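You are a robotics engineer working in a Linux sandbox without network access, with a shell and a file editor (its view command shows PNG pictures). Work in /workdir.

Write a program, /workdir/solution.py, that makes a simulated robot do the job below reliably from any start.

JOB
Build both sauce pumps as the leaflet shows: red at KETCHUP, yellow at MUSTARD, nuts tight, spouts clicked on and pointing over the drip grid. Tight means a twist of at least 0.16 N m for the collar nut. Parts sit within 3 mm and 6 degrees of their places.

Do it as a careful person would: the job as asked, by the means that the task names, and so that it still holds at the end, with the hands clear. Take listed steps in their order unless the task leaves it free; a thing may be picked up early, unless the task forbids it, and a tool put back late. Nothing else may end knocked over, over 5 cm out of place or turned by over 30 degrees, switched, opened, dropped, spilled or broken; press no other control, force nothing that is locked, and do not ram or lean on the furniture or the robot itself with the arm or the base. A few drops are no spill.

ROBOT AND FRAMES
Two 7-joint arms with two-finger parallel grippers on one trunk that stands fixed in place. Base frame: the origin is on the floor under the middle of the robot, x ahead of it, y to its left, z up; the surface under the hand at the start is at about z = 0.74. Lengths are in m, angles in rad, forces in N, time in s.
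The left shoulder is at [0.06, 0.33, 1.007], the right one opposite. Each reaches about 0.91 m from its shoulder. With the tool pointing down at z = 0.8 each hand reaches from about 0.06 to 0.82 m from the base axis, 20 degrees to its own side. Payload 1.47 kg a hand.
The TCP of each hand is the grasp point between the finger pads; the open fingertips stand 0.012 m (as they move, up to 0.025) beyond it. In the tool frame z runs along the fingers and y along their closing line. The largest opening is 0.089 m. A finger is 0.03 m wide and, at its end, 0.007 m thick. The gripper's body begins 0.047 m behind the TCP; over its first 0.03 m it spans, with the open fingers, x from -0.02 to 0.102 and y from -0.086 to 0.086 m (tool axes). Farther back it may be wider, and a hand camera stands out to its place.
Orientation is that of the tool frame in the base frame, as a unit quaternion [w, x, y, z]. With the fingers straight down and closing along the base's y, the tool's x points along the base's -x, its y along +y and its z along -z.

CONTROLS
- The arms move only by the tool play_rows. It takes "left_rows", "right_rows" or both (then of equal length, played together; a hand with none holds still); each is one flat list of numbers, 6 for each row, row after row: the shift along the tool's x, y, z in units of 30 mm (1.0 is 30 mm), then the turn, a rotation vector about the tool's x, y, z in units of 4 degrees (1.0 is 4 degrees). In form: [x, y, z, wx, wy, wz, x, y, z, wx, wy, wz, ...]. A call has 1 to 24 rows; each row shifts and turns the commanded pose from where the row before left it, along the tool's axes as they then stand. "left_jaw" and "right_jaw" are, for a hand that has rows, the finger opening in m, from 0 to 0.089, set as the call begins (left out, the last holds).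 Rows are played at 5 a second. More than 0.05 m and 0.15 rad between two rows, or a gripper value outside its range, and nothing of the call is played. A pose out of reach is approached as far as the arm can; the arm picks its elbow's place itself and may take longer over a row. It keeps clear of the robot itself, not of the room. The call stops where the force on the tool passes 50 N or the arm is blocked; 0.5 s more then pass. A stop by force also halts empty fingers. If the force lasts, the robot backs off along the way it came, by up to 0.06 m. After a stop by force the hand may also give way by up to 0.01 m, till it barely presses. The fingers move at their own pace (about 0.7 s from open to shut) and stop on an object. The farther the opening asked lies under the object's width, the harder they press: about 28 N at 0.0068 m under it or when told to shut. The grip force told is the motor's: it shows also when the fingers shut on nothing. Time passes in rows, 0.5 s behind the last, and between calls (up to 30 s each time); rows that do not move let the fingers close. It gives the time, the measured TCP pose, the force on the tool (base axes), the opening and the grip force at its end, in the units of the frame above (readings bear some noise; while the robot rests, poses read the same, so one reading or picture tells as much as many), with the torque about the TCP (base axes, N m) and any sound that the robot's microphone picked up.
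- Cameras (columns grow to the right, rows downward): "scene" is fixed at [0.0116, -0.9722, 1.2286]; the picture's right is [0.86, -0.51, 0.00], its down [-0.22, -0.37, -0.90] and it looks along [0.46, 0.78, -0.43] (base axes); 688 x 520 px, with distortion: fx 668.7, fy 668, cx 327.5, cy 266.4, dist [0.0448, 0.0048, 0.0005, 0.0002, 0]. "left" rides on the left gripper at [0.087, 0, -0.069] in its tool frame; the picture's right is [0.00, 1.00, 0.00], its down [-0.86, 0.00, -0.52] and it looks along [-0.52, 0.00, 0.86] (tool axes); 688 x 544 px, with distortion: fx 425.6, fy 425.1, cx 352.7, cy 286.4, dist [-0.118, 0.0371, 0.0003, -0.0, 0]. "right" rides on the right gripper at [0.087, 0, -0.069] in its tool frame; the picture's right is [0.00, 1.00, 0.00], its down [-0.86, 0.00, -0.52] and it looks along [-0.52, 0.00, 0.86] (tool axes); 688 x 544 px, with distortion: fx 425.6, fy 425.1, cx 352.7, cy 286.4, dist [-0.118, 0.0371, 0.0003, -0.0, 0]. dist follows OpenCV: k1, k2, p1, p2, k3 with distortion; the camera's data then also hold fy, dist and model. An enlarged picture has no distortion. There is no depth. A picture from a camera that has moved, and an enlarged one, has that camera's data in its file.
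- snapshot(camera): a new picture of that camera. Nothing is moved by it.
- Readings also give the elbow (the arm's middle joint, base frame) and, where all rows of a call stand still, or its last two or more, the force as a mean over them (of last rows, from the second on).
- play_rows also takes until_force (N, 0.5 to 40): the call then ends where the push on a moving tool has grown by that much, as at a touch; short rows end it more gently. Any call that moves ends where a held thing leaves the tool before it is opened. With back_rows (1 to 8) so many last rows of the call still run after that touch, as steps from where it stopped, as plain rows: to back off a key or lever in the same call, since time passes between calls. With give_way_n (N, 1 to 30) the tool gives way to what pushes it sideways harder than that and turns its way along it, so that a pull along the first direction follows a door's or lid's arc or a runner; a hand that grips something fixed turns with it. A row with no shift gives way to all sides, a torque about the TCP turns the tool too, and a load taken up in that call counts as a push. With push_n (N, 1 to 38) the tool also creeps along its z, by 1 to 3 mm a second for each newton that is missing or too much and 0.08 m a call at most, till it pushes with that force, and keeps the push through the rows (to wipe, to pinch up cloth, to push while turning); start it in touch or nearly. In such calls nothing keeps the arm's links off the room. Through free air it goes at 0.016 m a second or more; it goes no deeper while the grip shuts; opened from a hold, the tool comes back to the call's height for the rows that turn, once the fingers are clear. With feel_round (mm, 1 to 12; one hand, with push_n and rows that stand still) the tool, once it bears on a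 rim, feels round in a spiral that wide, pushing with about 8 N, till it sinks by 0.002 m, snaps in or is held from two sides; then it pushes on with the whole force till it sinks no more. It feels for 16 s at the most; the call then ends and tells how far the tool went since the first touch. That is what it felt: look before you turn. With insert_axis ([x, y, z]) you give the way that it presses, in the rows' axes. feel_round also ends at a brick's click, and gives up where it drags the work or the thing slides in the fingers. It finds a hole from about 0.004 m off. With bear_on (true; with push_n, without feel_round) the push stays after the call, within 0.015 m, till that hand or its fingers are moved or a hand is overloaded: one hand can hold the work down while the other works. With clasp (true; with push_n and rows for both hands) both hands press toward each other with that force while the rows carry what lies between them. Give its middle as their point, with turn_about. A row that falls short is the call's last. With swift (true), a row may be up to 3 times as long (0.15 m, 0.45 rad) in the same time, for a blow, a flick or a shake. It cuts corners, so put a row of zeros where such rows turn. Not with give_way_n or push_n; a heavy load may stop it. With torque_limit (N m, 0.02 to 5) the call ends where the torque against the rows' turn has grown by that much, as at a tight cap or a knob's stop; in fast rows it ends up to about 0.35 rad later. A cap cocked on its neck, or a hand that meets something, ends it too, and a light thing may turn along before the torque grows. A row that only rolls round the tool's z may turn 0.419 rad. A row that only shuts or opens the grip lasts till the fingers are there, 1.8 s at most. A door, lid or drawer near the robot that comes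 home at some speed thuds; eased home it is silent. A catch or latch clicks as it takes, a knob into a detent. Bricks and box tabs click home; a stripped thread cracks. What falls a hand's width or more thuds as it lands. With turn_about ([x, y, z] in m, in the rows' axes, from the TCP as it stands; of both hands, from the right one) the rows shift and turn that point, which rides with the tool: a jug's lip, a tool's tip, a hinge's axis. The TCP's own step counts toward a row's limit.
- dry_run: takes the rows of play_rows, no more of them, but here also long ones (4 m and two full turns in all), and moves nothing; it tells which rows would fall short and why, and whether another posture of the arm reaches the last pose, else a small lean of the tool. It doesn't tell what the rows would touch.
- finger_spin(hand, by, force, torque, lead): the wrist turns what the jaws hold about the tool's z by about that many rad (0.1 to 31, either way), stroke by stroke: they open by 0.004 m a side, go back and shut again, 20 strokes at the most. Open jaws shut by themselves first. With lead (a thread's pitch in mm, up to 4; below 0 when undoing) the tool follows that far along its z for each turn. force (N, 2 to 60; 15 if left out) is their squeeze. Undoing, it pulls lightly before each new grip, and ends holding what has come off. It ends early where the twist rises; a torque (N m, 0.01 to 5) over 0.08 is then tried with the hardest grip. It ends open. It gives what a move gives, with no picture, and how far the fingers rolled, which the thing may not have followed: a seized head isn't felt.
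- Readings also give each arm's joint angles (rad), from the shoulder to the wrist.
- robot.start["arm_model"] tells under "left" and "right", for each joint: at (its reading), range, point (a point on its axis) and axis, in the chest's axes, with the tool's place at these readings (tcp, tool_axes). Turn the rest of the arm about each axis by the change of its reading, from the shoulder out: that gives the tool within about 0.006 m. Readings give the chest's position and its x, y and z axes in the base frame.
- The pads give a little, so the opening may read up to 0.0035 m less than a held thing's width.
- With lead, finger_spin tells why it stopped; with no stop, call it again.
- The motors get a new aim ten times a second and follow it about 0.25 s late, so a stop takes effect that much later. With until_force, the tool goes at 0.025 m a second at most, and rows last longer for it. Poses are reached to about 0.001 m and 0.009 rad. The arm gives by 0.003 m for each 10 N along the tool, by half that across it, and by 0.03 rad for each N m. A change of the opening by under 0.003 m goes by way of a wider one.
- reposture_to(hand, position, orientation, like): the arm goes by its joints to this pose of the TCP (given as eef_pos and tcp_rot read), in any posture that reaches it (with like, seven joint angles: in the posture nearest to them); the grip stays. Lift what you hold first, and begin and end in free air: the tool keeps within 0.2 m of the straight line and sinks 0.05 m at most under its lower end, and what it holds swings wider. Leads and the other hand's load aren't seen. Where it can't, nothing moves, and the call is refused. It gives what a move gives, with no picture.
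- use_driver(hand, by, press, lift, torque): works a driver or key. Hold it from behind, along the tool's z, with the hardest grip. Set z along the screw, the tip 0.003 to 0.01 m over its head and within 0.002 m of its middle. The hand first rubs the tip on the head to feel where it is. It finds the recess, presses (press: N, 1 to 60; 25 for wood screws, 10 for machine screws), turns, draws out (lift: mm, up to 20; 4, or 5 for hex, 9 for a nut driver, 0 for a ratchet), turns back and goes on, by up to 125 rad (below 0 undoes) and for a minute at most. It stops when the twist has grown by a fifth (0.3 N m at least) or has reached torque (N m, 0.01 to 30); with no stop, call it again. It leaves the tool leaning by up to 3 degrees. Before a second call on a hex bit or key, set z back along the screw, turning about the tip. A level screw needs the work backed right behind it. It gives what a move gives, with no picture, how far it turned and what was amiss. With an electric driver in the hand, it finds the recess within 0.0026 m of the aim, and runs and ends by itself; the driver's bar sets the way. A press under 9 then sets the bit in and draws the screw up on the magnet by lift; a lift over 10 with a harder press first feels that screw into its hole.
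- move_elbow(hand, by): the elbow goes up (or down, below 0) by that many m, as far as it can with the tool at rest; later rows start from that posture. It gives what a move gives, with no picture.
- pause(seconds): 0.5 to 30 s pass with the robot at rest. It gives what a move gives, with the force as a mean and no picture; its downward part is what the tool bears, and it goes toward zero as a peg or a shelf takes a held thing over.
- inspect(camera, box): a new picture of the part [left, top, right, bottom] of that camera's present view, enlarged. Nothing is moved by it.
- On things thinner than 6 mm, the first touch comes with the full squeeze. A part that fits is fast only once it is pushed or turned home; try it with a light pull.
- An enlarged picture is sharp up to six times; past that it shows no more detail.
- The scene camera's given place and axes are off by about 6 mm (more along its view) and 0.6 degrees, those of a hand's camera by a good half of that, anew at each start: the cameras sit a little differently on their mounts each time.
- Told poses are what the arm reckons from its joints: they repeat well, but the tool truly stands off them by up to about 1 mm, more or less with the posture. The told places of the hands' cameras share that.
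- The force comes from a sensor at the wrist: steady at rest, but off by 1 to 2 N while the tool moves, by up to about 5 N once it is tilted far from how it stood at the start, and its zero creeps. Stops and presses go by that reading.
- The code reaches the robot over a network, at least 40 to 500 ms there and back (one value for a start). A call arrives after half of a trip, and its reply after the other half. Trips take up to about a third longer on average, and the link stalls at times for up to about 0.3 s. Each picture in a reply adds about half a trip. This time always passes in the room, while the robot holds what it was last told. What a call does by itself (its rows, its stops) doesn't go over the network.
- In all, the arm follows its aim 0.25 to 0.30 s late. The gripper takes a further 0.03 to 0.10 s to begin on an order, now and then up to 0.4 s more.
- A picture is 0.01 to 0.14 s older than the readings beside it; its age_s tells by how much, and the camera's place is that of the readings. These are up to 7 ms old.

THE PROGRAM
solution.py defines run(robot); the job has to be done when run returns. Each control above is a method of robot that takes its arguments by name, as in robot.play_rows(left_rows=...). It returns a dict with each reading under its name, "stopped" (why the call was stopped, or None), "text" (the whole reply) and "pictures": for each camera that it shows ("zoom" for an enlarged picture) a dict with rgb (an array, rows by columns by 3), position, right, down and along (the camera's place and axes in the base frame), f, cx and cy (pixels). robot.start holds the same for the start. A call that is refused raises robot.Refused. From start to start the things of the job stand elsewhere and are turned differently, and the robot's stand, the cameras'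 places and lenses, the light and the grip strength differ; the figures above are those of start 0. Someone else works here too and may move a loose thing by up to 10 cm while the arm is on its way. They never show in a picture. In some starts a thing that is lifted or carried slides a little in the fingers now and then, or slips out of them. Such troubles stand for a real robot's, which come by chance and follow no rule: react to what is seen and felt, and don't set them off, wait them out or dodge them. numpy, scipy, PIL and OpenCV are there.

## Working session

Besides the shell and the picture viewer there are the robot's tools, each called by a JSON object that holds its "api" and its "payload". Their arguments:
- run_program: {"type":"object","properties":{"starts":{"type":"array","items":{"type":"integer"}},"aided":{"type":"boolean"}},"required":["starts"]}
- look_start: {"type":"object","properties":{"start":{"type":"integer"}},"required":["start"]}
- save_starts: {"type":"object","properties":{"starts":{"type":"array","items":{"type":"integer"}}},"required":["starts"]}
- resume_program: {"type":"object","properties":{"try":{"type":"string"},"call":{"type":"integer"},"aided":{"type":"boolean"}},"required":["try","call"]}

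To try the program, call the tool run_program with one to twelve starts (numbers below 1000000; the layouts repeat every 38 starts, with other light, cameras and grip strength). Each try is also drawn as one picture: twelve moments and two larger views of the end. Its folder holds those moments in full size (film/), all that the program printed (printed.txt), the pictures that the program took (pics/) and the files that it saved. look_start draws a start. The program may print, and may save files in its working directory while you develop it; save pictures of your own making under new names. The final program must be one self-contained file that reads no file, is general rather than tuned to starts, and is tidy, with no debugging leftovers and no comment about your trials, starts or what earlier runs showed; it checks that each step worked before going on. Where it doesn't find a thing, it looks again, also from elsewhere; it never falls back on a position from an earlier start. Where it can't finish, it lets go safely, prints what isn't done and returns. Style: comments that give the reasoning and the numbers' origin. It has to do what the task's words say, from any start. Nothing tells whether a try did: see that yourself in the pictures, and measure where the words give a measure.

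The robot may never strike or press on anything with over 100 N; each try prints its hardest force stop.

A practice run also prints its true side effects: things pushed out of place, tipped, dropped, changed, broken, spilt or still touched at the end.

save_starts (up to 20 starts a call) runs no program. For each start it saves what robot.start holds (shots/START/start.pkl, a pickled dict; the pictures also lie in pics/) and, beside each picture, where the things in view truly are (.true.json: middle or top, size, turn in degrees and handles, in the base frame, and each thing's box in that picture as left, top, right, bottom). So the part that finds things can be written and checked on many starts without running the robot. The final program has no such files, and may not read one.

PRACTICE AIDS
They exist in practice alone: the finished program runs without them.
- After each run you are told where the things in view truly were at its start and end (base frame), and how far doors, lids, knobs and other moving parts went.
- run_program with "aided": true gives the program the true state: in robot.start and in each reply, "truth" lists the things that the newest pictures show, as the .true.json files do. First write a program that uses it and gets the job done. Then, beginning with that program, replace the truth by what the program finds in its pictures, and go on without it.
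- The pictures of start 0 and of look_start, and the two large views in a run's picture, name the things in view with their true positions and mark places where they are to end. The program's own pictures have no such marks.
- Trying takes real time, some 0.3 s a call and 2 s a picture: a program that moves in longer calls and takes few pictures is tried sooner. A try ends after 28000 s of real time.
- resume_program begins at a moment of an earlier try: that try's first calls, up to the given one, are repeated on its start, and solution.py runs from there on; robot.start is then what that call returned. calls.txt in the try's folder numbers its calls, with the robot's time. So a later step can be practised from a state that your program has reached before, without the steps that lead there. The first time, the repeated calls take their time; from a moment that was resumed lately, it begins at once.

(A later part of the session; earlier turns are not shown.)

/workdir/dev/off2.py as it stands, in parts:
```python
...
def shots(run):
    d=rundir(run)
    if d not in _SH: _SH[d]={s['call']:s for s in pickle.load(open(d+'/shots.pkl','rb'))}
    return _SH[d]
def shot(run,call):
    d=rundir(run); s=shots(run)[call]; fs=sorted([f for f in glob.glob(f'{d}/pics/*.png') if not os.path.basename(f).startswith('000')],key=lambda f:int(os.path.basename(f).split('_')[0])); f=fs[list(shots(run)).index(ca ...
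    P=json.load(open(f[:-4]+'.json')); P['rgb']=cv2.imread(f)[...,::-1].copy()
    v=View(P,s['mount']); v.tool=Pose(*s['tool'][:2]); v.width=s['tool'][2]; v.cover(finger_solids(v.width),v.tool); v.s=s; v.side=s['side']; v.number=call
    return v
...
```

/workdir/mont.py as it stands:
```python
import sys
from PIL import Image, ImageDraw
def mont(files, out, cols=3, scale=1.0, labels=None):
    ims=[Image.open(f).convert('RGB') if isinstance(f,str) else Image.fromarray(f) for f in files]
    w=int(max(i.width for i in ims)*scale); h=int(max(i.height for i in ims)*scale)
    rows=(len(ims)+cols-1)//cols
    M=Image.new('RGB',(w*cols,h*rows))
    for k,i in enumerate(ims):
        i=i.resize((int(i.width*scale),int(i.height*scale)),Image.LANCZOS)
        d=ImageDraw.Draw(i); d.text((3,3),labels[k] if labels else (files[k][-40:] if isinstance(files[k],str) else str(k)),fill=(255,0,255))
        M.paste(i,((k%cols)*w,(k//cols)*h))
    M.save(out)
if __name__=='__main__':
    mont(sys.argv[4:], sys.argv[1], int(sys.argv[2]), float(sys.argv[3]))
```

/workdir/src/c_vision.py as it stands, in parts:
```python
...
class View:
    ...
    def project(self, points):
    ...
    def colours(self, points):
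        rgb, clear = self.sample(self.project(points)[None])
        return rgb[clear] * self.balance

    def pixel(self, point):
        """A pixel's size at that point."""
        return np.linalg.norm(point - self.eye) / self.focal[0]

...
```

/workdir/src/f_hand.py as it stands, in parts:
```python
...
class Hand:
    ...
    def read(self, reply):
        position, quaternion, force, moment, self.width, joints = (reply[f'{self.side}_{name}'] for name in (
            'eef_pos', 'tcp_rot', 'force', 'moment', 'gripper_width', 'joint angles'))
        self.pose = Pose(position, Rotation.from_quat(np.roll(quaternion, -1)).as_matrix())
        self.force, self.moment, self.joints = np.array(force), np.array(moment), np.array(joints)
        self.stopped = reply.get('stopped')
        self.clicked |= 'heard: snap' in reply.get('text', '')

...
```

View /workdir/v/d9.png

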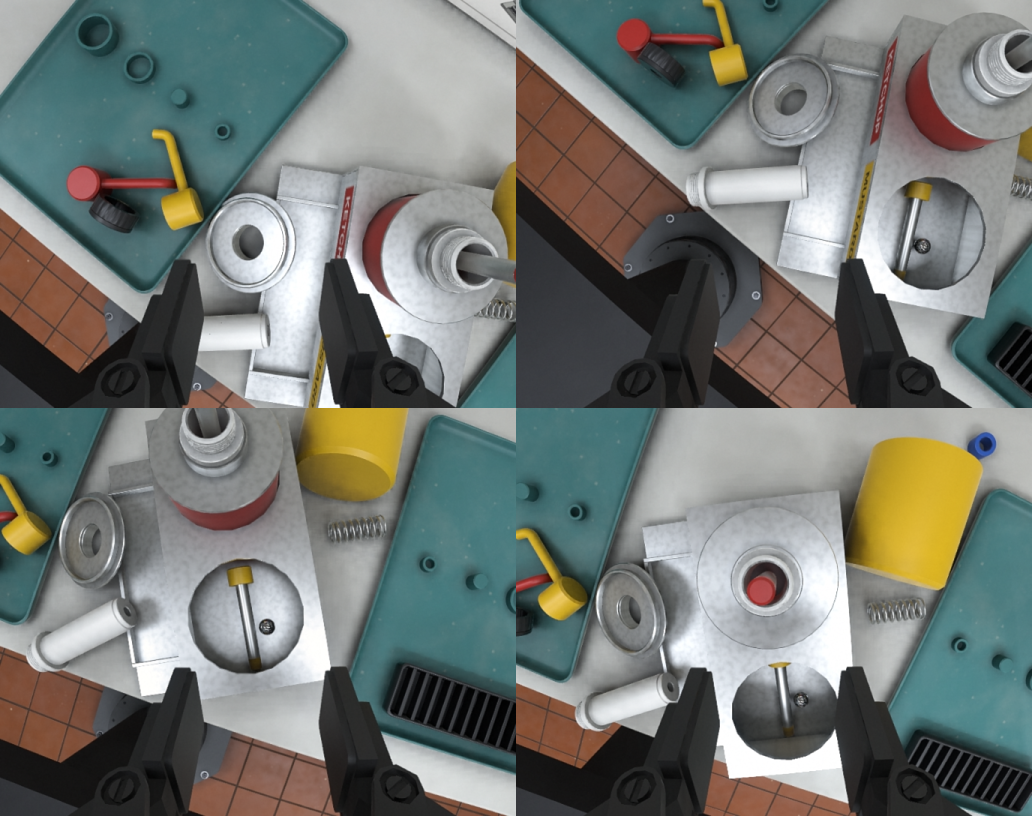

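View /workdir/v/d2.png

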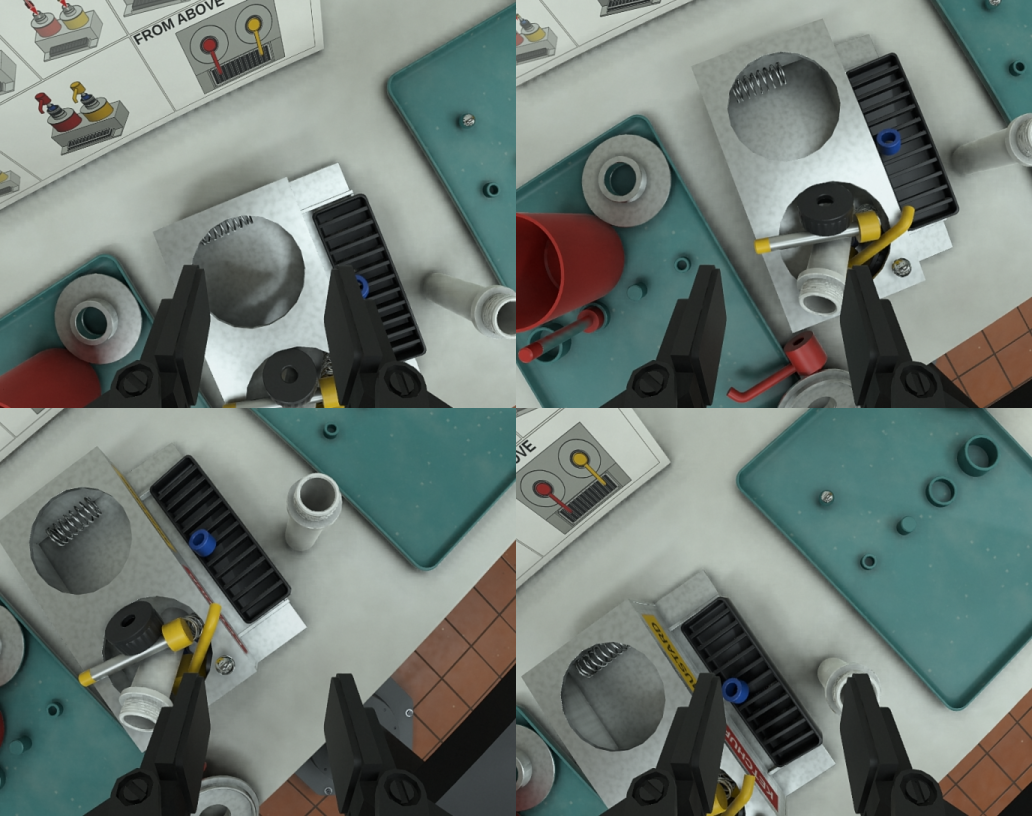

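View /workdir/v/d13.png

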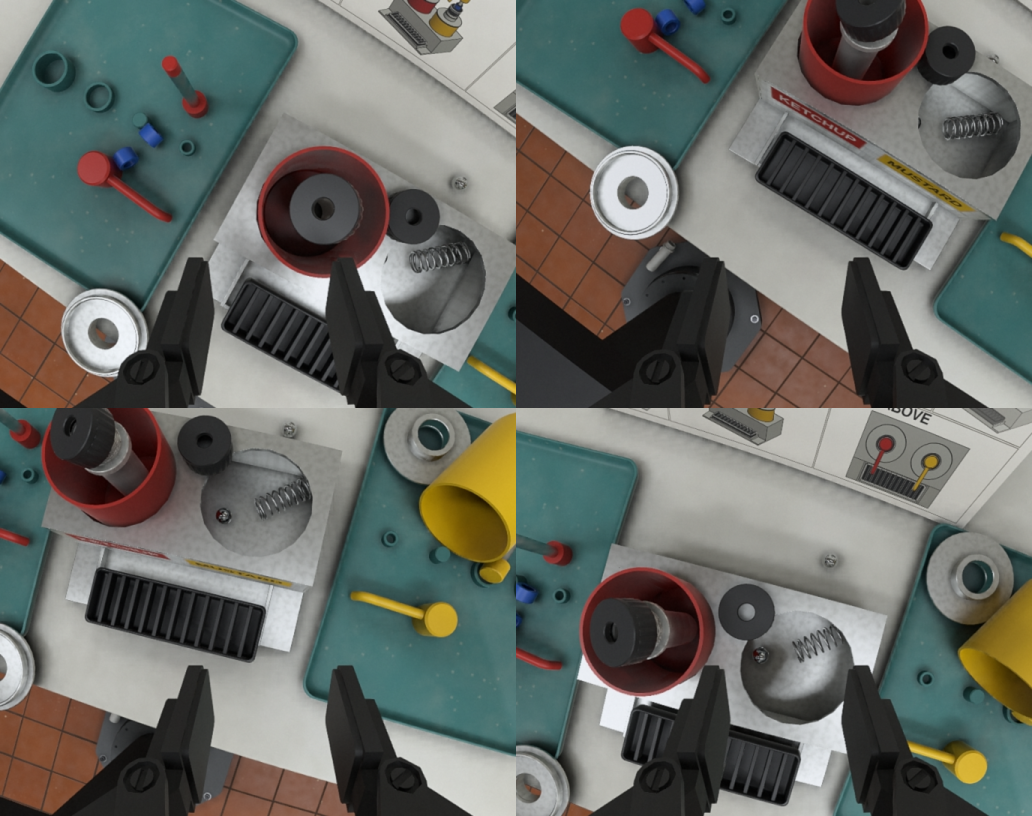

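```bash
cd /workdir; cat > /tmp/t.py <<'EOF'
exec(open('/workdir/dev/off2.py').read())
cases=[(9,[0.384,0.1,0.765],.04),(9,[0.349,-0.043,0.766],.07),(9,[0.441,-0.02,0.759],.06),(9,[0.537,-0.267,0.752],.04),(9,[0.416,-0.192,0.758],.06),(9,[0.44,0.065,0.76],.07),(13,[0.361,0.071,0.752],.06),(13,[0.54,0.143,0.755],.04),(13,[0.493,0.367,0.752],.04),(13,[0.655,-0.417,0.755],.06),(2,[0.334,0.123,0.759],.06),(2,[0.493,0.042,0.813],.06)]
rows=[]
for s,p,r in cases:
    run=f'034_start{s}'; S=shots(run); calls=[c for c in S if S[c].get('what') in ('after','end')][-12:]
    vs=[shot(run,c) for c in calls]; p=np.array(p)
    vs=[v for v in vs if len(v.colours(p[None]))]; vs.sort(key=lambda v:np.linalg.norm(v.eye-p))
    row=[]
    for v in (vs[:2]+vs[:1])[:2]:
        c=v.project(p); h=r/v.pixel(p)
        row.append(cv2.warpAffine(v.rgb,np.array([[110/h,0,110-c[0]*110/h],[0,110/h,110-c[1]*110/h]]),(220,220),flags=cv2.INTER_CUBIC))
    rows.append(np.hstack(row))
cv2.imwrite('v/a.png',np.vstack([np.hstack(rows[i:i+3]) for i in range(0,12,3)])[...,::-1])
EOF
python3 /tmp/t.py
```

```text
(no output)
```

View /workdir/v/a.png

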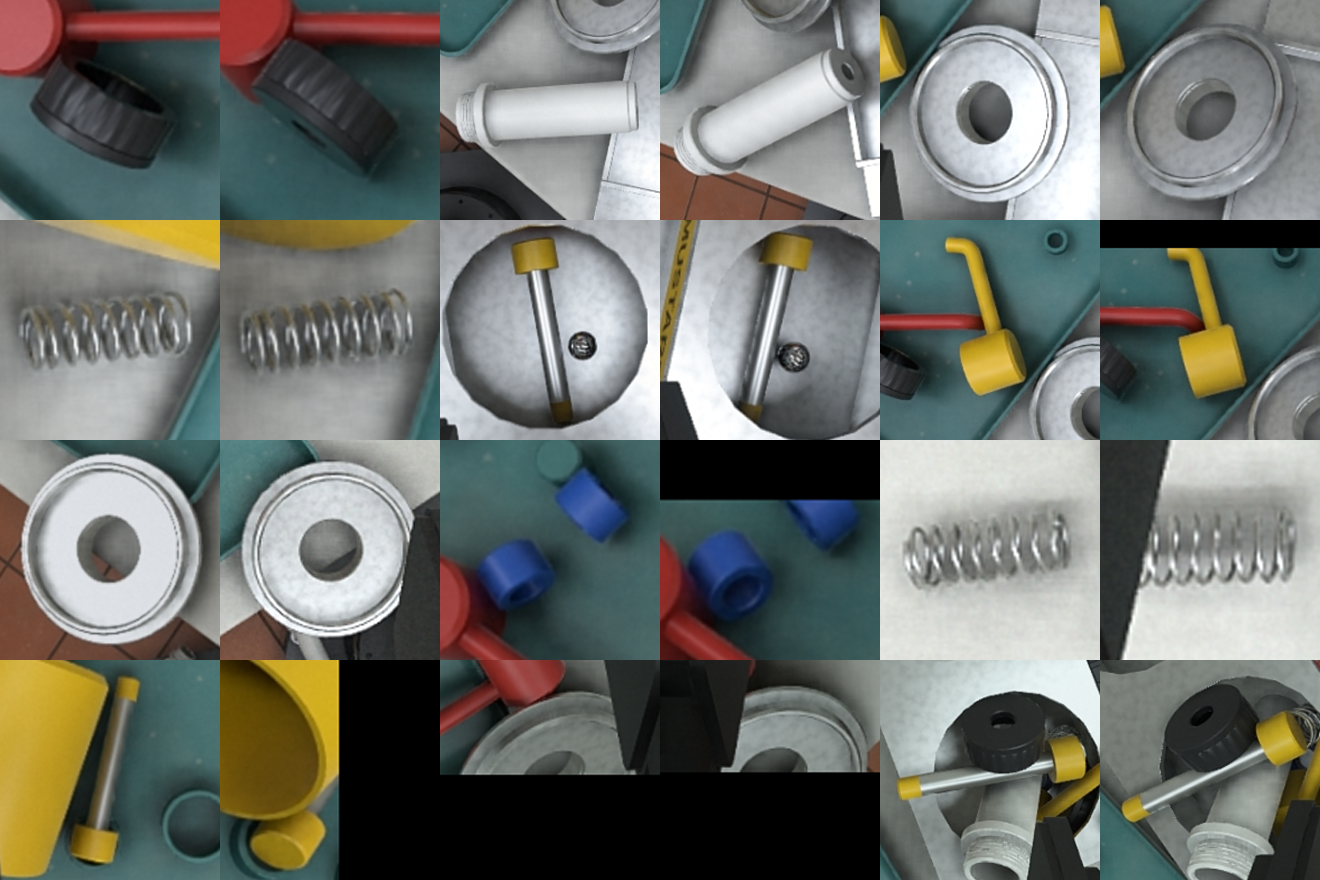

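```bash
cd /workdir; wc -l src/*.py; cat src/a_base.py src/b_shapes.py
```

```text
   142 src/a_base.py
   167 src/b_shapes.py
   186 src/c_vision.py
   105 src/d_plan.py
   226 src/e_bench.py
   219 src/f_hand.py
   152 src/g_planner.py
   218 src/h_work.py
   447 src/i_job.py
  1862 total
"""Builds the two sauce pumps in the leaflet's order.

The hand cameras survey the table and are calibrated on a jar.  Every part is then
measured from close by, gripped where the hand has room, measured again in the fingers
and lowered onto its measured seat under a force guard.  A last look checks the seat.
Lengths are in metres, save in the tables of shapes and grips, which are in millimetres.
"""
from collections import namedtuple
from copy import copy
from itertools import product

import cv2
import numpy as np
from scipy.fft import fft2, ifft2
from scipy.ndimage import gaussian_filter1d
from scipy.optimize import least_squares
from scipy.spatial.transform import Rotation
import pickle, time, traceback  #DBG
LOG = open('log.txt', 'w')  #DBG
np.set_printoptions(precision=4, suppress=True, linewidth=220)  #DBG
def log(*a): print(*a, file=LOG, flush=True)  #DBG
CALLS, TRUTH, SHOTS, T0 = [0], [], [], time.time()  #DBG
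def trace(H, control, arguments, r):  #DBG
    CALLS[0] += 1  #DBG
    if 'truth' in r: TRUTH[:] = r['truth']  #DBG
    more = [l[:110] for l in r['text'].split('\n') if l and not l.startswith(('left_', 'right_', 'chest', 't:')) and 'joints allow' not in l and 'picture' not in l]  #DBG
    opts = {k: (len(v) // 6 if k.endswith('rows') else np.round(v, 4).tolist()) for k, v in arguments.items() if k not in ('hand', 'position', 'orientation', 'like', 'camera', 'box', 'seconds', 'insert_axis')}  #DBG
    if control not in ('pause', 'snapshot', 'inspect') or more: log(f"    c{CALLS[0]} {r['t']:.1f} {H.side[0]} {control[:4]}", ' '.join(f"{k.split('_')[-1]}={v}" for k, v in opts.items()), H.pose, f'w{H.width*1e3:.1f} f', H.force.round(1), f'mz{H.moment[2]:.2f} q3={H.joints[2]:.1f} q7={H.joints[6]:.1f}', *more)  #DBG
def keep(H, view, picture):  #DBG
    view.number = CALLS[0]; SHOTS.append(dict(call=CALLS[0], side=H.side, mount=H.mount.copy(), tool=(H.pose.p, H.pose.R, H.width), truth=list(TRUTH)))  #DBG
    pickle.dump(SHOTS, open('shots.pkl', 'wb'))  #DBG
def note(**k):  #DBG
    SHOTS[-1].update({a: (b.p, b.R) if isinstance(b, Pose) else b for a, b in k.items()}); pickle.dump(SHOTS, open('shots.pkl', 'wb'))  #DBG
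def versus(thing, pose=None):  #DBG
    pose = pose or thing.pose; c = pose @ ((thing.shape.corners.min(0) + thing.shape.corners.max(0)) / 2)  #DBG
    T = [t for t in TRUTH if {'lid': 'pump lid', 'ring': 'portion'}.get(thing.kind, thing.kind) in t['name']]  #DBG
    if not T: return ''  #DBG
    t = min(T, key=lambda t: np.linalg.norm(t['centre'] - c))  #DBG
    return f"TRUTH {((t['centre'] - c) * 1e3).round(1)} y{t['yaw']:.0f} t{t.get('tilt', 0):.0f}"  #DBG

LENIENT = False  #DBG
def truth_off(thing, pose):  #DBG
    c = pose @ ((thing.shape.corners.min(0) + thing.shape.corners.max(0)) / 2)  #DBG
    T = [t['centre'] - c for t in TRUTH if {'lid': 'pump lid', 'ring': 'portion'}.get(thing.kind, thing.kind) in t['name']]  #DBG
    return min(T, key=np.linalg.norm) if T else None  #DBG
MM = 0.001
UP = np.array([0.0, 0.0, 1.0])
TABLE = 0.740               # the table's top, from the task
TRAY_FLOOR = TABLE + 0.004  # the trays are 4 mm thick


class Setback(Exception):
    """A step did not work; the hand is free to try it again."""


class Refusal(Setback):
    """The robot would not make a move."""


class Slip(Setback):
    """A part left the fingers."""


# ---------------------------------------------------------------- geometry

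def turn(vector):
    return cv2.Rodrigues(np.asarray(vector, float))[0]


def rotvec(R):
    return Rotation.from_matrix(R).as_rotvec()


def wrap(angle):
    return (angle + np.pi) % (2 * np.pi) - np.pi


def unit(v):
    return v / (np.linalg.norm(v, axis=-1, keepdims=True) + 1e-12)


def level(angle):
    """The horizontal unit vector (or vectors) of a compass angle."""
    return np.stack([np.cos(angle), np.sin(angle), np.zeros_like(angle)], -1)


def compass(v):
    return np.arctan2(v[1], v[0])


def apart(a, b):
    """Distance as seen from above."""
    return np.linalg.norm((a - b)[..., :2], axis=-1)


def lattice(xs, ys, zs):
    return np.stack(np.meshgrid(xs, ys, zs, indexing='ij'), -1).reshape(-1, 3)


def spread(half, step):
    """Evenly spaced numbers from -half to half, 0 among them."""
    n = int(np.ceil(half / step))
    return np.arange(-n, n + 1) * step


def aim(heading, tilt=0.0):
    """Tool axes with the camera's side toward heading and the fingers leaning that way by
    tilt.  The closing line stays level, so the pads stay upright at any tilt."""
    c, s = np.cos(tilt), np.sin(tilt)
    return turn(heading * UP) @ np.array([[c, 0, s], [0, -1, 0], [s, 0, -c]])


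class Pose:
    """Position p and axes R of a frame.  pose @ x maps a pose or points out of that frame."""

    def __init__(self, p=(0, 0, 0), R=np.eye(3)):
        self.p, self.R = np.array(p, float), R

    def __matmul__(self, other):
        if isinstance(other, Pose):
            return Pose(self @ other.p, self.R @ other.R)
        return np.asarray(other) @ self.R.T + self.p

    def inverse(self):
        return Pose(-self.R.T @ self.p, self.R.T)

    def shifted(self, by):
        return Pose(self.p + by, self.R)

    def at_height(self, z):
        return Pose([self.p[0], self.p[1], z], self.R)

    def turned(self, vector, about):
        R = turn(vector)
        return Pose(about + R @ (self.p - about), R @ self.R)

    @property
    def yaw(self):
        return compass(self.R[:, 0])

    def __repr__(self): return f'[{self.p[0]*1e3:.1f} {self.p[1]*1e3:.1f} {self.p[2]*1e3:.1f} y{np.degrees(self.yaw):.1f} t{np.degrees(np.arccos(min(1,abs(self.R[2,2])))):.1f}]'  #DBG


# ---------------------------------------------------------------- shapes

class Solid:
    """A block, or a drum about its own z, given by its middle's pose and its half sizes."""

    def __init__(self, pose, half, is_round):
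        self.pose, self.half, self.is_round = pose, np.array(half, float), is_round

    def corners(self, margin=0.0):
        a, b, c = self.half + margin
        if not self.is_round:
            return self.pose @ lattice([-a, a], [-b, b], [-c, c])
        rim = a * level(np.arange(16) * np.pi / 8)
        return self.pose @ np.r_[rim - c * UP, rim + c * UP]

    def cloud(self):
        """Points on its surface, about 12 mm apart."""
        points = lattice(*[np.linspace(-h, h, int(h / 0.006) + 2) for h in self.half])
        points = points[(np.abs(points) >= self.half - 1e-9).any(1)]
        if self.is_round:
            points[:, :2] *= self.half[0] / np.maximum(np.hypot(points[:, :1], points[:, 1:2]), self.half[0])
        return self.pose @ points

    def hides(self, points, eye):
        """Whether the lines of sight cross the solid, shrunk so that it spares its own edges."""
        P = self.pose.inverse() @ points
        d = self.pose.inverse() @ eye - P + 1e-12
        half = self.half - 0.0005
        ends = np.sort([(-half - P) / d, (half - P) / d], axis=0)
        first, last = np.maximum(ends[0].max(1), 0), ends[1].min(1)
        if self.is_round:
            dd, pd, pp = ((u[:, :2] * v[:, :2]).sum(1) for u, v in ((d, d), (P, d), (P, P)))
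            root = np.sqrt(np.maximum(pd * pd - dd * (pp - half[0] ** 2), 0))
            first, last = np.maximum(first, (-pd - root) / dd), np.minimum(last, (-pd + root) / dd)
        return first < last

    def flanks(self, eye):
        """The two lines along which a drum's side meets its background."""
        r, _, c = self.half
        local = self.pose.inverse() @ eye
        opening = np.arccos(r / max(np.hypot(local[0], local[1]), r))
        feet = r * level(compass(local) + np.array([-opening, opening]))
        return np.concatenate([line(self.pose @ (f - c * UP) / MM, self.pose @ (f + c * UP) / MM) for f in feet])


def drum(radius, low, high, x=0.0, y=0.0):
    middle = np.array([x, y, (low + high) / 2])
    return Solid(Pose(middle * MM), np.array([radius, radius, (high - low) / 2]) * MM, True)


def block(xs, ys, zs):
    spans = np.array([xs, ys, zs]) * MM
    return Solid(Pose(spans.mean(1)), np.ptp(spans, axis=1) / 2, False)


def pipe(radius, start, end, height):
    """A drum that lies along x."""
    middle = np.array([(start + end) / 2, 0, height]) * MM
    return Solid(Pose(middle, turn([0, np.pi / 2, 0])), np.array([radius, radius, (end - start) / 2]) * MM, True)


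# An edge is an array of rows [point, direction], about 1.2 mm apart on small parts.

def line(a, b):
    a, b = np.array(a) * MM, np.array(b) * MM
    n = int(np.clip(np.linalg.norm(b - a) / 0.0015, 3, 50))
    return np.c_[a + np.outer((np.arange(n) + 0.5) / n, b - a), np.tile(unit(b - a), (n, 1))]


def circle(radius, height, x=0.0, y=0.0):
    n = int(np.clip(2 * np.pi * radius / 1.2, 32, 120))
    out = level(np.arange(n) * 2 * np.pi / n)
    return np.c_[(radius * out + [x, y, height]) * MM, np.cross(UP, out)]


def frame(xs, ys, height, corner=0.0):
    """A level rectangle, less its rounded corners."""
    (x0, x1), (y0, y1) = xs, ys
    return np.concatenate([line((x0 + corner, y, height), (x1 - corner, y, height)) for y in ys]
                          + [line((x, y0 + corner, height), (x, y1 - corner, height)) for x in xs])


class Shape:
    """A thing in its own frame: origin under the middle of its foot, z up when it stands.
    flanks are the drums whose sides show as edges; colour is what the points of skin show."""

    def __init__(self, solids, edges, flanks=(), colour=None, skin=()):
        self.solids, self.edges, self.flanks = solids, edges, flanks
        self.colour, self.skin = colour, skin
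        self.corners = np.concatenate([s.corners() for s in solids])
        self.height = self.corners[:, 2].max()
        self.radius = solids[0].half[0] if solids[0].is_round else solids[0].half[:2].min()

    def visible(self, rows, eye):
        return rows[~np.any([s.hides(rows[:, :3], eye) for s in self.solids], axis=0)]

    def outline(self, pose, eye):
        """The edges that show from the eye, in the base frame."""
        eye = pose.inverse() @ eye
        rows = self.visible(np.concatenate(self.edges + [s.flanks(eye) for s in self.flanks]), eye)
        return np.c_[pose @ rows[:, :3], rows[:, 3:] @ pose.R.T]


class MirrorBall(Shape):
    def outline(self, pose, eye):
        """Its rim is faint, as it mirrors the table; the mirrored horizon is its strong edge."""
        middle = pose @ (self.radius * UP)
        sight = unit(eye - middle)
        round_about = level(np.arange(40) * np.pi / 20)
        rim = unit(round_about - np.outer(round_about @ sight, sight))
        horizon = unit(round_about + sight)
        return np.concatenate([np.c_[middle + self.radius * n, unit(np.roll(n, -1, 0) - np.roll(n, 1, 0))]
                               for n in (rim, horizon)])


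# Sizes were measured in enlarged pictures and by the gripper's opening.
WELL_X, WELL_Y, RECESS_Y = 60, 30, -59.5  # in the stand, whose front is toward its -y
SLAT_PITCH = 14


def tray(side):
    """A tray with its row of holders, which runs either way (side 1 or -1), or bare (0)."""
    holders = [(19.5, 16, 85), (15.5, 16, 28), (7.3, 16, -30), (7.6, 11, -85)] if side else []
    rims = ([block((-130, 130), (k * 166.5, k * 170), (0, 14.5)) for k in (-1, 1)]
            + [block((k * 126.5, k * 130), (-170, 170), (0, 14.5)) for k in (-1, 1)]
            + [drum(9, 0, 14.5, x, y) for x in (-128, 128) for y in (-168, 168)])  # the rounded corners
    return Shape(rims + [drum(r, 4, h, side * x, 10) for r, h, x in holders],
                 [frame((-129.7, 129.7), (-169.2, 169.2), 14, 18)] + [circle(r, h, side * x, 10)[::3] for r, h, x in holders],
                 colour='teal', skin=[frame((-120, 120), (-160, 160), 4)])


SHAPES = {
    'tray': tray(0),
    'stand': Shape([block((-122, 122), (-30, 92), (0, 65.6)), block((-122, 122), (-92, -30), (0, 8)),
                    block((-90, 90), (-92, -89), (8, 14.5))]
                   + [block((k * 87, k * 90), (-92, -30), (8, 14.5)) for k in (-1, 1)],
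                   [circle(47.5, 65.6, -WELL_X, WELL_Y), circle(47.5, 65.6, WELL_X, WELL_Y),
                    frame((-122, 122), (-30, 92), 65.6), frame((-122, 122), (-92, 92), 8),
                    frame((-87, 87), (-89, 0), 14.5), frame((-90, 90), (-92, 0), 14.5)]),
    'grid': Shape([block((-85, 85), (-27.3, 27.3), (0, 16))],
                  [frame((-84.6, 84.6), (-26.9, 26.9), height, 7) for height in (1.2, 17.5)]
                  + [frame((-82.5, 82.5), (-25.3, 25.3), 17.5, 4)]
                  + [line((x + side, -18, 15.7), (x + side, 18, 15.7))[::2]
                     for x in np.arange(-5, 6) * SLAT_PITCH for side in (-1.6, 1.6)],
                  colour='dark', skin=[frame((-77, 77), (-15, 15), 16)]),
    'jar': Shape([drum(46.4, 0, 100)], [circle(46.45, 100), circle(43.85, 100)], [drum(46.5, 5, 98)],
                 'sauce', [circle(45.1, 100), circle(46.4, 70)]),
    'lid': Shape([drum(47.5, 7, 10), drum(22.8, 10, 22), drum(42, 0, 7)],
                 [circle(47.4, 10), circle(22.3, 22), circle(16.8, 22)], colour='pale', skin=[circle(36, 10)]),
    'cylinder': Shape([drum(21, 93, 97.7), drum(15.4, 1, 93), drum(16, 98, 110.4)],
                      [circle(15, 112), circle(13.5, 112), circle(12.5, 110.5), circle(16, 110), circle(21, 97.3),
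                       circle(15.4, 1.5)], [drum(15.5, 2, 93)],
                      'pale', [circle(18.5, 98), circle(15, 50)]),
    'ball': MirrorBall([drum(8, 0, 16)], [], colour='mirror', skin=[circle(3, 16)]),
    'spring': Shape([drum(11.3, 0, 54)], [circle(11.3, 54), circle(9.7, 54), circle(11.3, 1)], [drum(11.2, 2, 53)]),
    'plunger': Shape([drum(12, 0, 14), drum(6, 14, 100)],
                     [circle(4.8, 100), circle(6, 98.6), circle(6, 88), circle(12, 14)], [drum(6, 16, 98)],
                     'sauce', [circle(2.5, 100), circle(6, 94), circle(9.5, 14)]),
    'nut': Shape([drum(22, 0, 19)], [circle(21.5, 19), circle(7.3, 19), circle(21.9, 0.3)], colour='dark',
                 skin=[circle(14, 19), circle(22, 10)]),
    'ring': Shape([drum(11, 0, 14)], [circle(10.7, 14), circle(6.6, 14), circle(10.9, 0.3)], [drum(10.9, 1, 13)],
                  'blue', [circle(8.8, 14), circle(11, 7)]),
    'spout': Shape([drum(16.9, 0, 29.8), pipe(4.65, 15, 84, 20.25)], [circle(15, 30), circle(17, 28), circle(17, 0.3)],
                   [drum(17, 1, 27), pipe(4.65, 18, 78, 20.25)], 'sauce', [circle(9, 30), circle(17, 13)]),
}
```

```bash
cd /workdir; cat src/c_vision.py src/d_plan.py
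```

```text
# ---------------------------------------------------------------- pictures

CAMERA = np.array([0.087, 0.0, -0.069])  # the hand camera's place in the tool frame
CAMERA_TILT = 0.545                      # the tool's tilt at which that camera looks straight down


def fingertip(width):
    """How far the fingertips stand beyond the TCP: they swing on 55 mm links, from 12 mm
    when open to 25 mm when shut."""
    return np.sqrt(0.055 ** 2 - (width / 2 - 0.0089) ** 2) - 0.0296


def finger_solids(width):
    """Both fingers in the tool frame; each thickens in steps from its 7 mm tip."""
    tip, half = fingertip(width) / MM, width / 2 / MM
    steps = ((0, 7, -12, 0), (0, 14, -42, -10), (0, 24, -60, -38), (5, 42, -75, -52))
    return [block((-15, 15), (side * (half + inner), side * (half + outer)), (tip + back, tip + front))
            for side in (-1, 1) for inner, outer, back, front in steps]


class View:
    """A picture with its camera.  mount corrects the camera's told pose, in its own axes."""

    def __init__(self, picture, mount):
        self.rgb = picture['rgb']
        # The table and the steel are grey, so their tint is the camera's colour cast.
        coarse = self.rgb[::8, ::8].reshape(-1, 3).astype(np.float32)
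        grey = coarse[is_colour('pale', coarse) & (coarse.max(1) < 250)]
        self.balance = np.median(grey.mean(1, keepdims=True) / grey, axis=0) if len(grey) > 200 else 1.0
        self.told = Pose(picture['position'], np.c_[picture['right'], picture['down'], picture['along']])
        self.focal = np.array([picture['f'], picture.get('fy', picture['f'])])
        self.centre = np.array([picture['cx'], picture['cy']])
        self.distortion = picture.get('dist', np.zeros(5))
        self.clear = np.full(self.rgb.shape[:2], 255, np.uint8)
        self.remount(mount)

    def remount(self, mount):
        self.camera = self.told @ Pose(mount[:3], turn(mount[3:]))
        self.eye = self.camera.p

    def cover(self, solids, pose, margin=0.002):
        """Leave out the pixels behind these solids."""
        for solid in solids:
            pixels = self.project(pose @ solid.corners(margin)).round().astype(np.int32)
            cv2.fillConvexPoly(self.clear, cv2.convexHull(pixels), 0)

    def project(self, points):
        local = (points - self.eye) @ self.camera.R
        depth = np.maximum(local[..., 2], 0.002)
        x, y = local[..., 0] / depth, local[..., 1] / depth
        r2 = np.minimum(x * x + y * y, 2.0)  # the lens model folds back far outside the picture
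        k1, k2, p1, p2, _ = self.distortion
        gain = 1 + k1 * r2 + k2 * r2 * r2
        return np.stack([x * gain + 2 * p1 * x * y + p2 * (r2 + 2 * x * x),
                         y * gain + p1 * (r2 + 2 * y * y) + 2 * p2 * x * y], -1) * self.focal + self.centre

    def rays(self, pixels):
        lens = np.array([[self.focal[0], 0, self.centre[0]], [0, self.focal[1], self.centre[1]], [0, 0, 1]])
        xy = cv2.undistortPoints(np.array(pixels, float)[:, None], lens, np.array(self.distortion, float))[:, 0]
        return unit(np.c_[xy, np.ones(len(xy))]) @ self.camera.R.T

    def sample(self, pixels):
        """Colours at a 2-d array of pixels, and whether they are in clear view."""
        pixels = pixels.astype(np.float32)
        return (cv2.remap(self.rgb, pixels, None, cv2.INTER_LINEAR).astype(np.float32),
                cv2.remap(self.clear, pixels, None, cv2.INTER_LINEAR) > 250)

    def colours(self, points):
        rgb, clear = self.sample(self.project(points)[None])
        return rgb[clear] * self.balance

    def pixel(self, point):
        """A pixel's size at that point."""
        return np.linalg.norm(point - self.eye) / self.focal[0]

    def across(self, edges):
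        """Pixels of the edges' points, and the unit vectors across the edges there."""
        pixels = self.project(edges[:, :3])
        along = unit(self.project(edges[:, :3] + 1e-4 * edges[:, 3:]) - pixels)
        return pixels, np.c_[-along[:, 1], along[:, 0]]


def is_colour(name, rgb):
    """Classes wide enough for the cameras' colour casts and exposures."""
    if rgb.size == 0:
        return np.zeros(rgb.shape[:-1], bool)
    hsv = cv2.cvtColor(rgb.reshape(1, -1, 3).astype(np.float32), cv2.COLOR_RGB2HSV)
    hue, strength, value = np.moveaxis(hsv.reshape(rgb.shape), -1, 0)
    red = ((hue < 12) | (hue > 340)) & (strength > 0.42)
    yellow = (hue > 35) & (hue < 65) & (strength > 0.45)
    teal = (hue > 145) & (hue < 205) & (strength > 0.18)
    return {'red': red, 'yellow': yellow, 'sauce': red | yellow, 'teal': teal,
            'blue': (hue > 205) & (hue < 245) & (strength > 0.4),
            'dark': (value < 125) & ((strength < 0.3) | (value < 45)),
            'pale': (value > 100) & (strength < 0.25) & ~teal,
            'mirror': (value > 60) & (strength < 0.45) & ~teal}[name]


def edge_field(rgb, clear):
    """Edge directions as doubled angles (two channels).  Every clear edge counts about 1,
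    however strong; the grain, under 5 grey levels a pixel, counts little."""
    rgb = cv2.GaussianBlur(rgb, (0, 0), 0.7)
    down, right = cv2.Sobel(rgb, -1, 0, 1, scale=0.125), cv2.Sobel(rgb, -1, 1, 0, scale=0.125)
    dd, rr, dr = (cv2.transform(a * b, np.ones((1, 3))) for a, b in ((down, down), (right, right), (down, right)))
    weight = cv2.erode(clear.astype(np.uint8), np.ones((5, 5), np.uint8)) / (dd + rr + 25)
    return np.stack([(dd - rr) * weight, 2 * dr * weight], -1)


def doubled(down, right):
    return np.stack([down * down - right * right, 2 * down * right], -1)


def scan(views, shape, poses, shifts, step):
    """Of all these poses, each with all these shifts, the one whose outline fits best."""
    scores = np.zeros((len(poses), len(shifts)))
    for view in views:
        scale = min(1.0, view.pixel(poses[0].p) / (0.7 * step))  # edges as broad as the step
        small = [cv2.resize(a, None, fx=scale, fy=scale, interpolation=cv2.INTER_AREA) for a in (view.rgb, view.clear)]
        field = edge_field(small[0].astype(np.float32), small[1] > 250)
        for score, pose in zip(scores, poses):
            edges = shape.outline(pose, view.eye)
            edges = edges[::len(edges) // 200 + 1]
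            normal = view.across(edges)[1]
            pixels = (view.project(shifts[:, None] + edges[:, :3]) + 0.5) * scale - 0.5
            seen = cv2.remap(field, pixels.astype(np.float32), None, cv2.INTER_LINEAR)
            score += (seen * doubled(normal[:, 1], normal[:, 0])).sum(2).mean(1)
    i, j = np.unravel_index(scores.argmax(), scores.shape)
    return poses[i].shifted(shifts[j])


def find_edges(view, edges, span):
    """Search span pixels to both sides of each edge point for the picture's own edge.
    Gives its pixels, the normals, where one was found, and where the view is clear."""
    pixels, normal = view.across(edges)
    steps = np.arange(-span - 2.5, span + 2.6, 0.5)
    along = np.c_[normal[:, 1], -normal[:, 0]]
    strips = [view.sample((pixels + side * along)[:, None] + steps[:, None] * normal[:, None]) for side in (-1, 0, 1)]
    clear = np.all([s[1] for s in strips], axis=(0, 2))
    slope = 2 * np.linalg.norm(gaussian_filter1d(np.mean([s[0] for s in strips], 0), 1.4, axis=1, order=1), axis=2)
    inner, at = slope[:, 1:-1], steps[1:-1]
    peak = (inner > slope[:, :-2]) & (inner >= slope[:, 2:]) & (np.abs(at) <= span) & (inner > 3.0)
    best = 1 + (peak * np.sqrt(inner) * np.exp(-(at / span) ** 2)).argmax(1)
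    a, b, c = (slope[np.arange(len(slope)), best + k] for k in (-1, 0, 1))
    offset = np.clip(steps[best] + 0.25 * (a - c) / np.minimum(a - 2 * b + c, -1e-6), -span, span)
    return pixels + offset[:, None] * normal, normal, clear & peak.any(1), clear


def fit(views, shape, pose, leeway, pivot=None):
    """Refine a pose until its outline lies on the pictures' edges.  leeway says how far it
    may well be off: three shifts and three turns, in the frame pivot.  Gives the pose and,
    for each view, the share of the outline that was found within a pixel or 0.3 mm."""
    pivot = pivot or Pose(pose.p)
    local, x, firmness = pivot.inverse() @ pose, np.zeros(6), 1 / (np.array(leeway) + 1e-7) ** 2
    for span in (4, 3, 2, 2, 2):
        normal_matrix, pull, shares = np.diag(firmness), -firmness * x, []
        for view in views:
            edges = shape.outline(pose, view.eye)
            found, normal, hit, clear = find_edges(view, edges, span)
            points = edges[:, :3]
            pixels = view.project(points)
            miss = ((found - pixels) * normal).sum(1)
            motions = list(pivot.R.T) + [np.cross(axis, points - pivot.p) for axis in pivot.R.T]
            J = np.stack([((view.project(points + 1e-5 * m) - pixels) * normal).sum(1) for m in motions], 1) / 1e-5
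            weight = hit / (1 + (miss / (0.3 * span)) ** 2)
            normal_matrix, pull = normal_matrix + J.T @ (J * weight[:, None]), pull + J.T @ (weight * miss)
            close = np.abs(miss) < max(1, 0.0003 / view.pixel(points.mean(0)))
            shares.append((hit & close).sum() / max(clear.sum(), 0.5 * len(clear)))
        x = x + np.linalg.solve(normal_matrix, pull)
        pose = pivot @ Pose(x[:3], turn(x[3:])) @ local
    return pose, np.array(shares)



class Likeness:
    """The edges of a held part just where one picture showed them.  pose fits the shape to
    that picture; known is where the part was, and the frame in which they are kept."""

    def __init__(self, view, shape, pose, known):
        edges = shape.outline(pose, view.eye)
        found, _, hit, _ = find_edges(view, edges, 3)
        points = view.eye + view.rays(found) * np.linalg.norm(edges[:, :3] - view.eye, axis=1, keepdims=True)
        self.rows = np.c_[known.inverse() @ points, edges[:, 3:] @ known.R][hit]

    def outline(self, pose, eye):
        return np.c_[pose @ self.rows[:, :3], self.rows[:, 3:] @ pose.R.T]

class Plan:
    """Many pictures laid onto level planes and merged: only what lies in a plane comes out
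    sharp there.  Rows run along x and columns along y, from the corner low to high."""

    def __init__(self, views, low, high, step):
        self.views, self.low, self.step = views, np.array(low[:2]), step
        self.size = [cv2.getOptimalDFTSize(int(n)) for n in (np.array(high[:2]) - self.low) / step]
        self.spectra = {}

    def point(self, cell, z=TABLE):
        return np.r_[self.low + np.array(cell) * self.step, z]

    def cell(self, points):
        return ((points[..., :2] - self.low) / self.step).round().astype(int)

    def merged(self, z):
        """The views' mean edge field in a plane; the steeper a view, the more it counts."""
        total, weights = np.zeros(self.size, np.complex64), np.full(self.size, 0.02, np.float32)
        for view in self.views:
            first = np.maximum(self.cell(view.eye - 0.33), 0)
            count = (np.minimum(self.cell(view.eye + 0.33), self.size) - first) // 4
            if count.min() < 2:
                continue
            # Projecting every fourth cell and interpolating is as exact and much faster.
            xs, ys = (self.low[k] + (first[k] + 1.5 + 4 * np.arange(count[k])) * self.step for k in (0, 1))
            points = lattice(xs, ys, [z]).reshape(*count, 3)
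            steep = np.exp(-(apart(points, view.eye) / 0.22) ** 2)
            fine = cv2.resize(np.dstack([view.project(points), steep]).astype(np.float32), None, fx=4, fy=4)
            rgb, clear = view.sample(fine[..., :2])
            window = np.s_[first[0]:first[0] + 4 * count[0], first[1]:first[1] + 4 * count[1]]
            total[window] += edge_field(rgb, clear).view(np.complex64)[..., 0] * fine[..., 2] * clear
            weights[window] += fine[..., 2] * clear
        return total / weights

    def spectrum(self, layer):
        """The Fourier transform of the merged edges in one of the planes, 4 mm apart."""
        if layer not in self.spectra:
            self.spectra[layer] = fft2(self.merged(TABLE + 0.002 + 0.004 * layer))
        return self.spectra[layer]

    def score(self, shape, pose):
        """For every cell, how well the shape's outline from above fits there, in that pose."""
        edges = shape.outline(pose, pose.p + 0.45 * UP)
        edges = edges[np.abs(edges[:, 5]) < 0.7]
        cells = ((edges[:, :2] - pose.p[:2]) / self.step).round().astype(int)
        normals = doubled(edges[:, 4], -edges[:, 3]) @ [1, 1j]
        layers, total = ((edges[:, 2] - TABLE - 0.002) / 0.004).round(), 0
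        for layer in np.unique(layers):
            template = np.zeros(self.size, np.complex64)
            np.add.at(template, tuple(cells[layers == layer].T), normals[layers == layer])
            total = total + self.spectrum(layer) * fft2(template).conj()
        return ifft2(total).real / len(edges)

    def peaks(self, score, count):
        """The cells of the highest local maxima."""
        cells = np.argwhere((score >= cv2.dilate(score, np.ones((15, 15), np.uint8))) & (score > 0.05))
        return cells[np.argsort(-score[tuple(cells.T)])[:count]]


def sight_jars(views):
    """Where single pictures show a jar of each colour best; good to about 8 mm."""
    shape, best = SHAPES['jar'], {}
    for view in views:
        plan = Plan([view], view.eye - 0.25, view.eye + 0.25, 0.0024)
        score = plan.score(shape, Pose([0, 0, TABLE + 0.002]))
        for cell in plan.peaks(score, 3):
            pose = Pose(plan.point(cell, TABLE + 0.002))
            colour, merit = colour_of([view], shape, pose, 0.4), score[tuple(cell)] - apart(pose.p, view.eye)
            if colour and merit > best.get(colour, (0.1,))[0]:
                best[colour] = merit, pose
    log('jars', best)  #DBG
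    return [pose for _, pose in best.values()]


def calibrate(near, far, jar):
    """The camera's true seat on the hand, from views of one jar.  The near views differ by
    a roll of the wrist alone; in the far ones the arm's own error of up to 1 mm is allowed for.
    Gives the mount and the share of the jar's outline that it explains in the near views."""
    shape, sightings = SHAPES['jar'], []
    for view in near + far:
        shifts = lattice(spread(0.014, 0.002), spread(0.014, 0.002), spread(0.012, 0.004))
        pose = scan([view], shape, [jar], shifts, 0.002)
        pose = scan([view], shape, [pose], lattice(*[spread(0.002, 0.0005)] * 2, spread(0.004, 0.001)), 0.0005)
        pose, share = fit([view], shape, pose, [0.01, 0.01, 0.005, 0, 0, 0])
        edges = shape.outline(pose, view.eye)
        found, normal, hit, _ = find_edges(view, edges, 1.5)
        if share[0] > 0.5:
            sightings.append((view, edges[hit, :3] - pose.p + jar.p, found[hit], normal[hit]))
    if sum(s[0] in near for s in sightings) < len(near):
        return np.zeros(6), 0.0
    slack = np.repeat([0.00015 if s[0] in near else 0.0006 for s in sightings], 3)

    def misses(x):
        mount, foot, shifts = x[:6] * MM, np.r_[x[6:8], 0] * MM, x[8:] * MM
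        out = []
        for (view, points, found, normal), shift in zip(sightings, shifts.reshape(-1, 3)):
            view.remount(mount)
            out.append(((view.project(points + foot + shift) - found) * normal).sum(1))
        return np.concatenate(out + [mount / 0.006, shifts / slack])  # 6 mm and 6 mrad, as told

    best = least_squares(misses, np.zeros(8 + len(slack)))
    count = sum(len(s[1]) for s in sightings if s[0] in near)
    return best.x[:6] * MM, np.mean(np.abs(best.fun[:count]) < 1) * (np.abs(best.x[8:8 + 3 * len(near)]).max() < 1)
```

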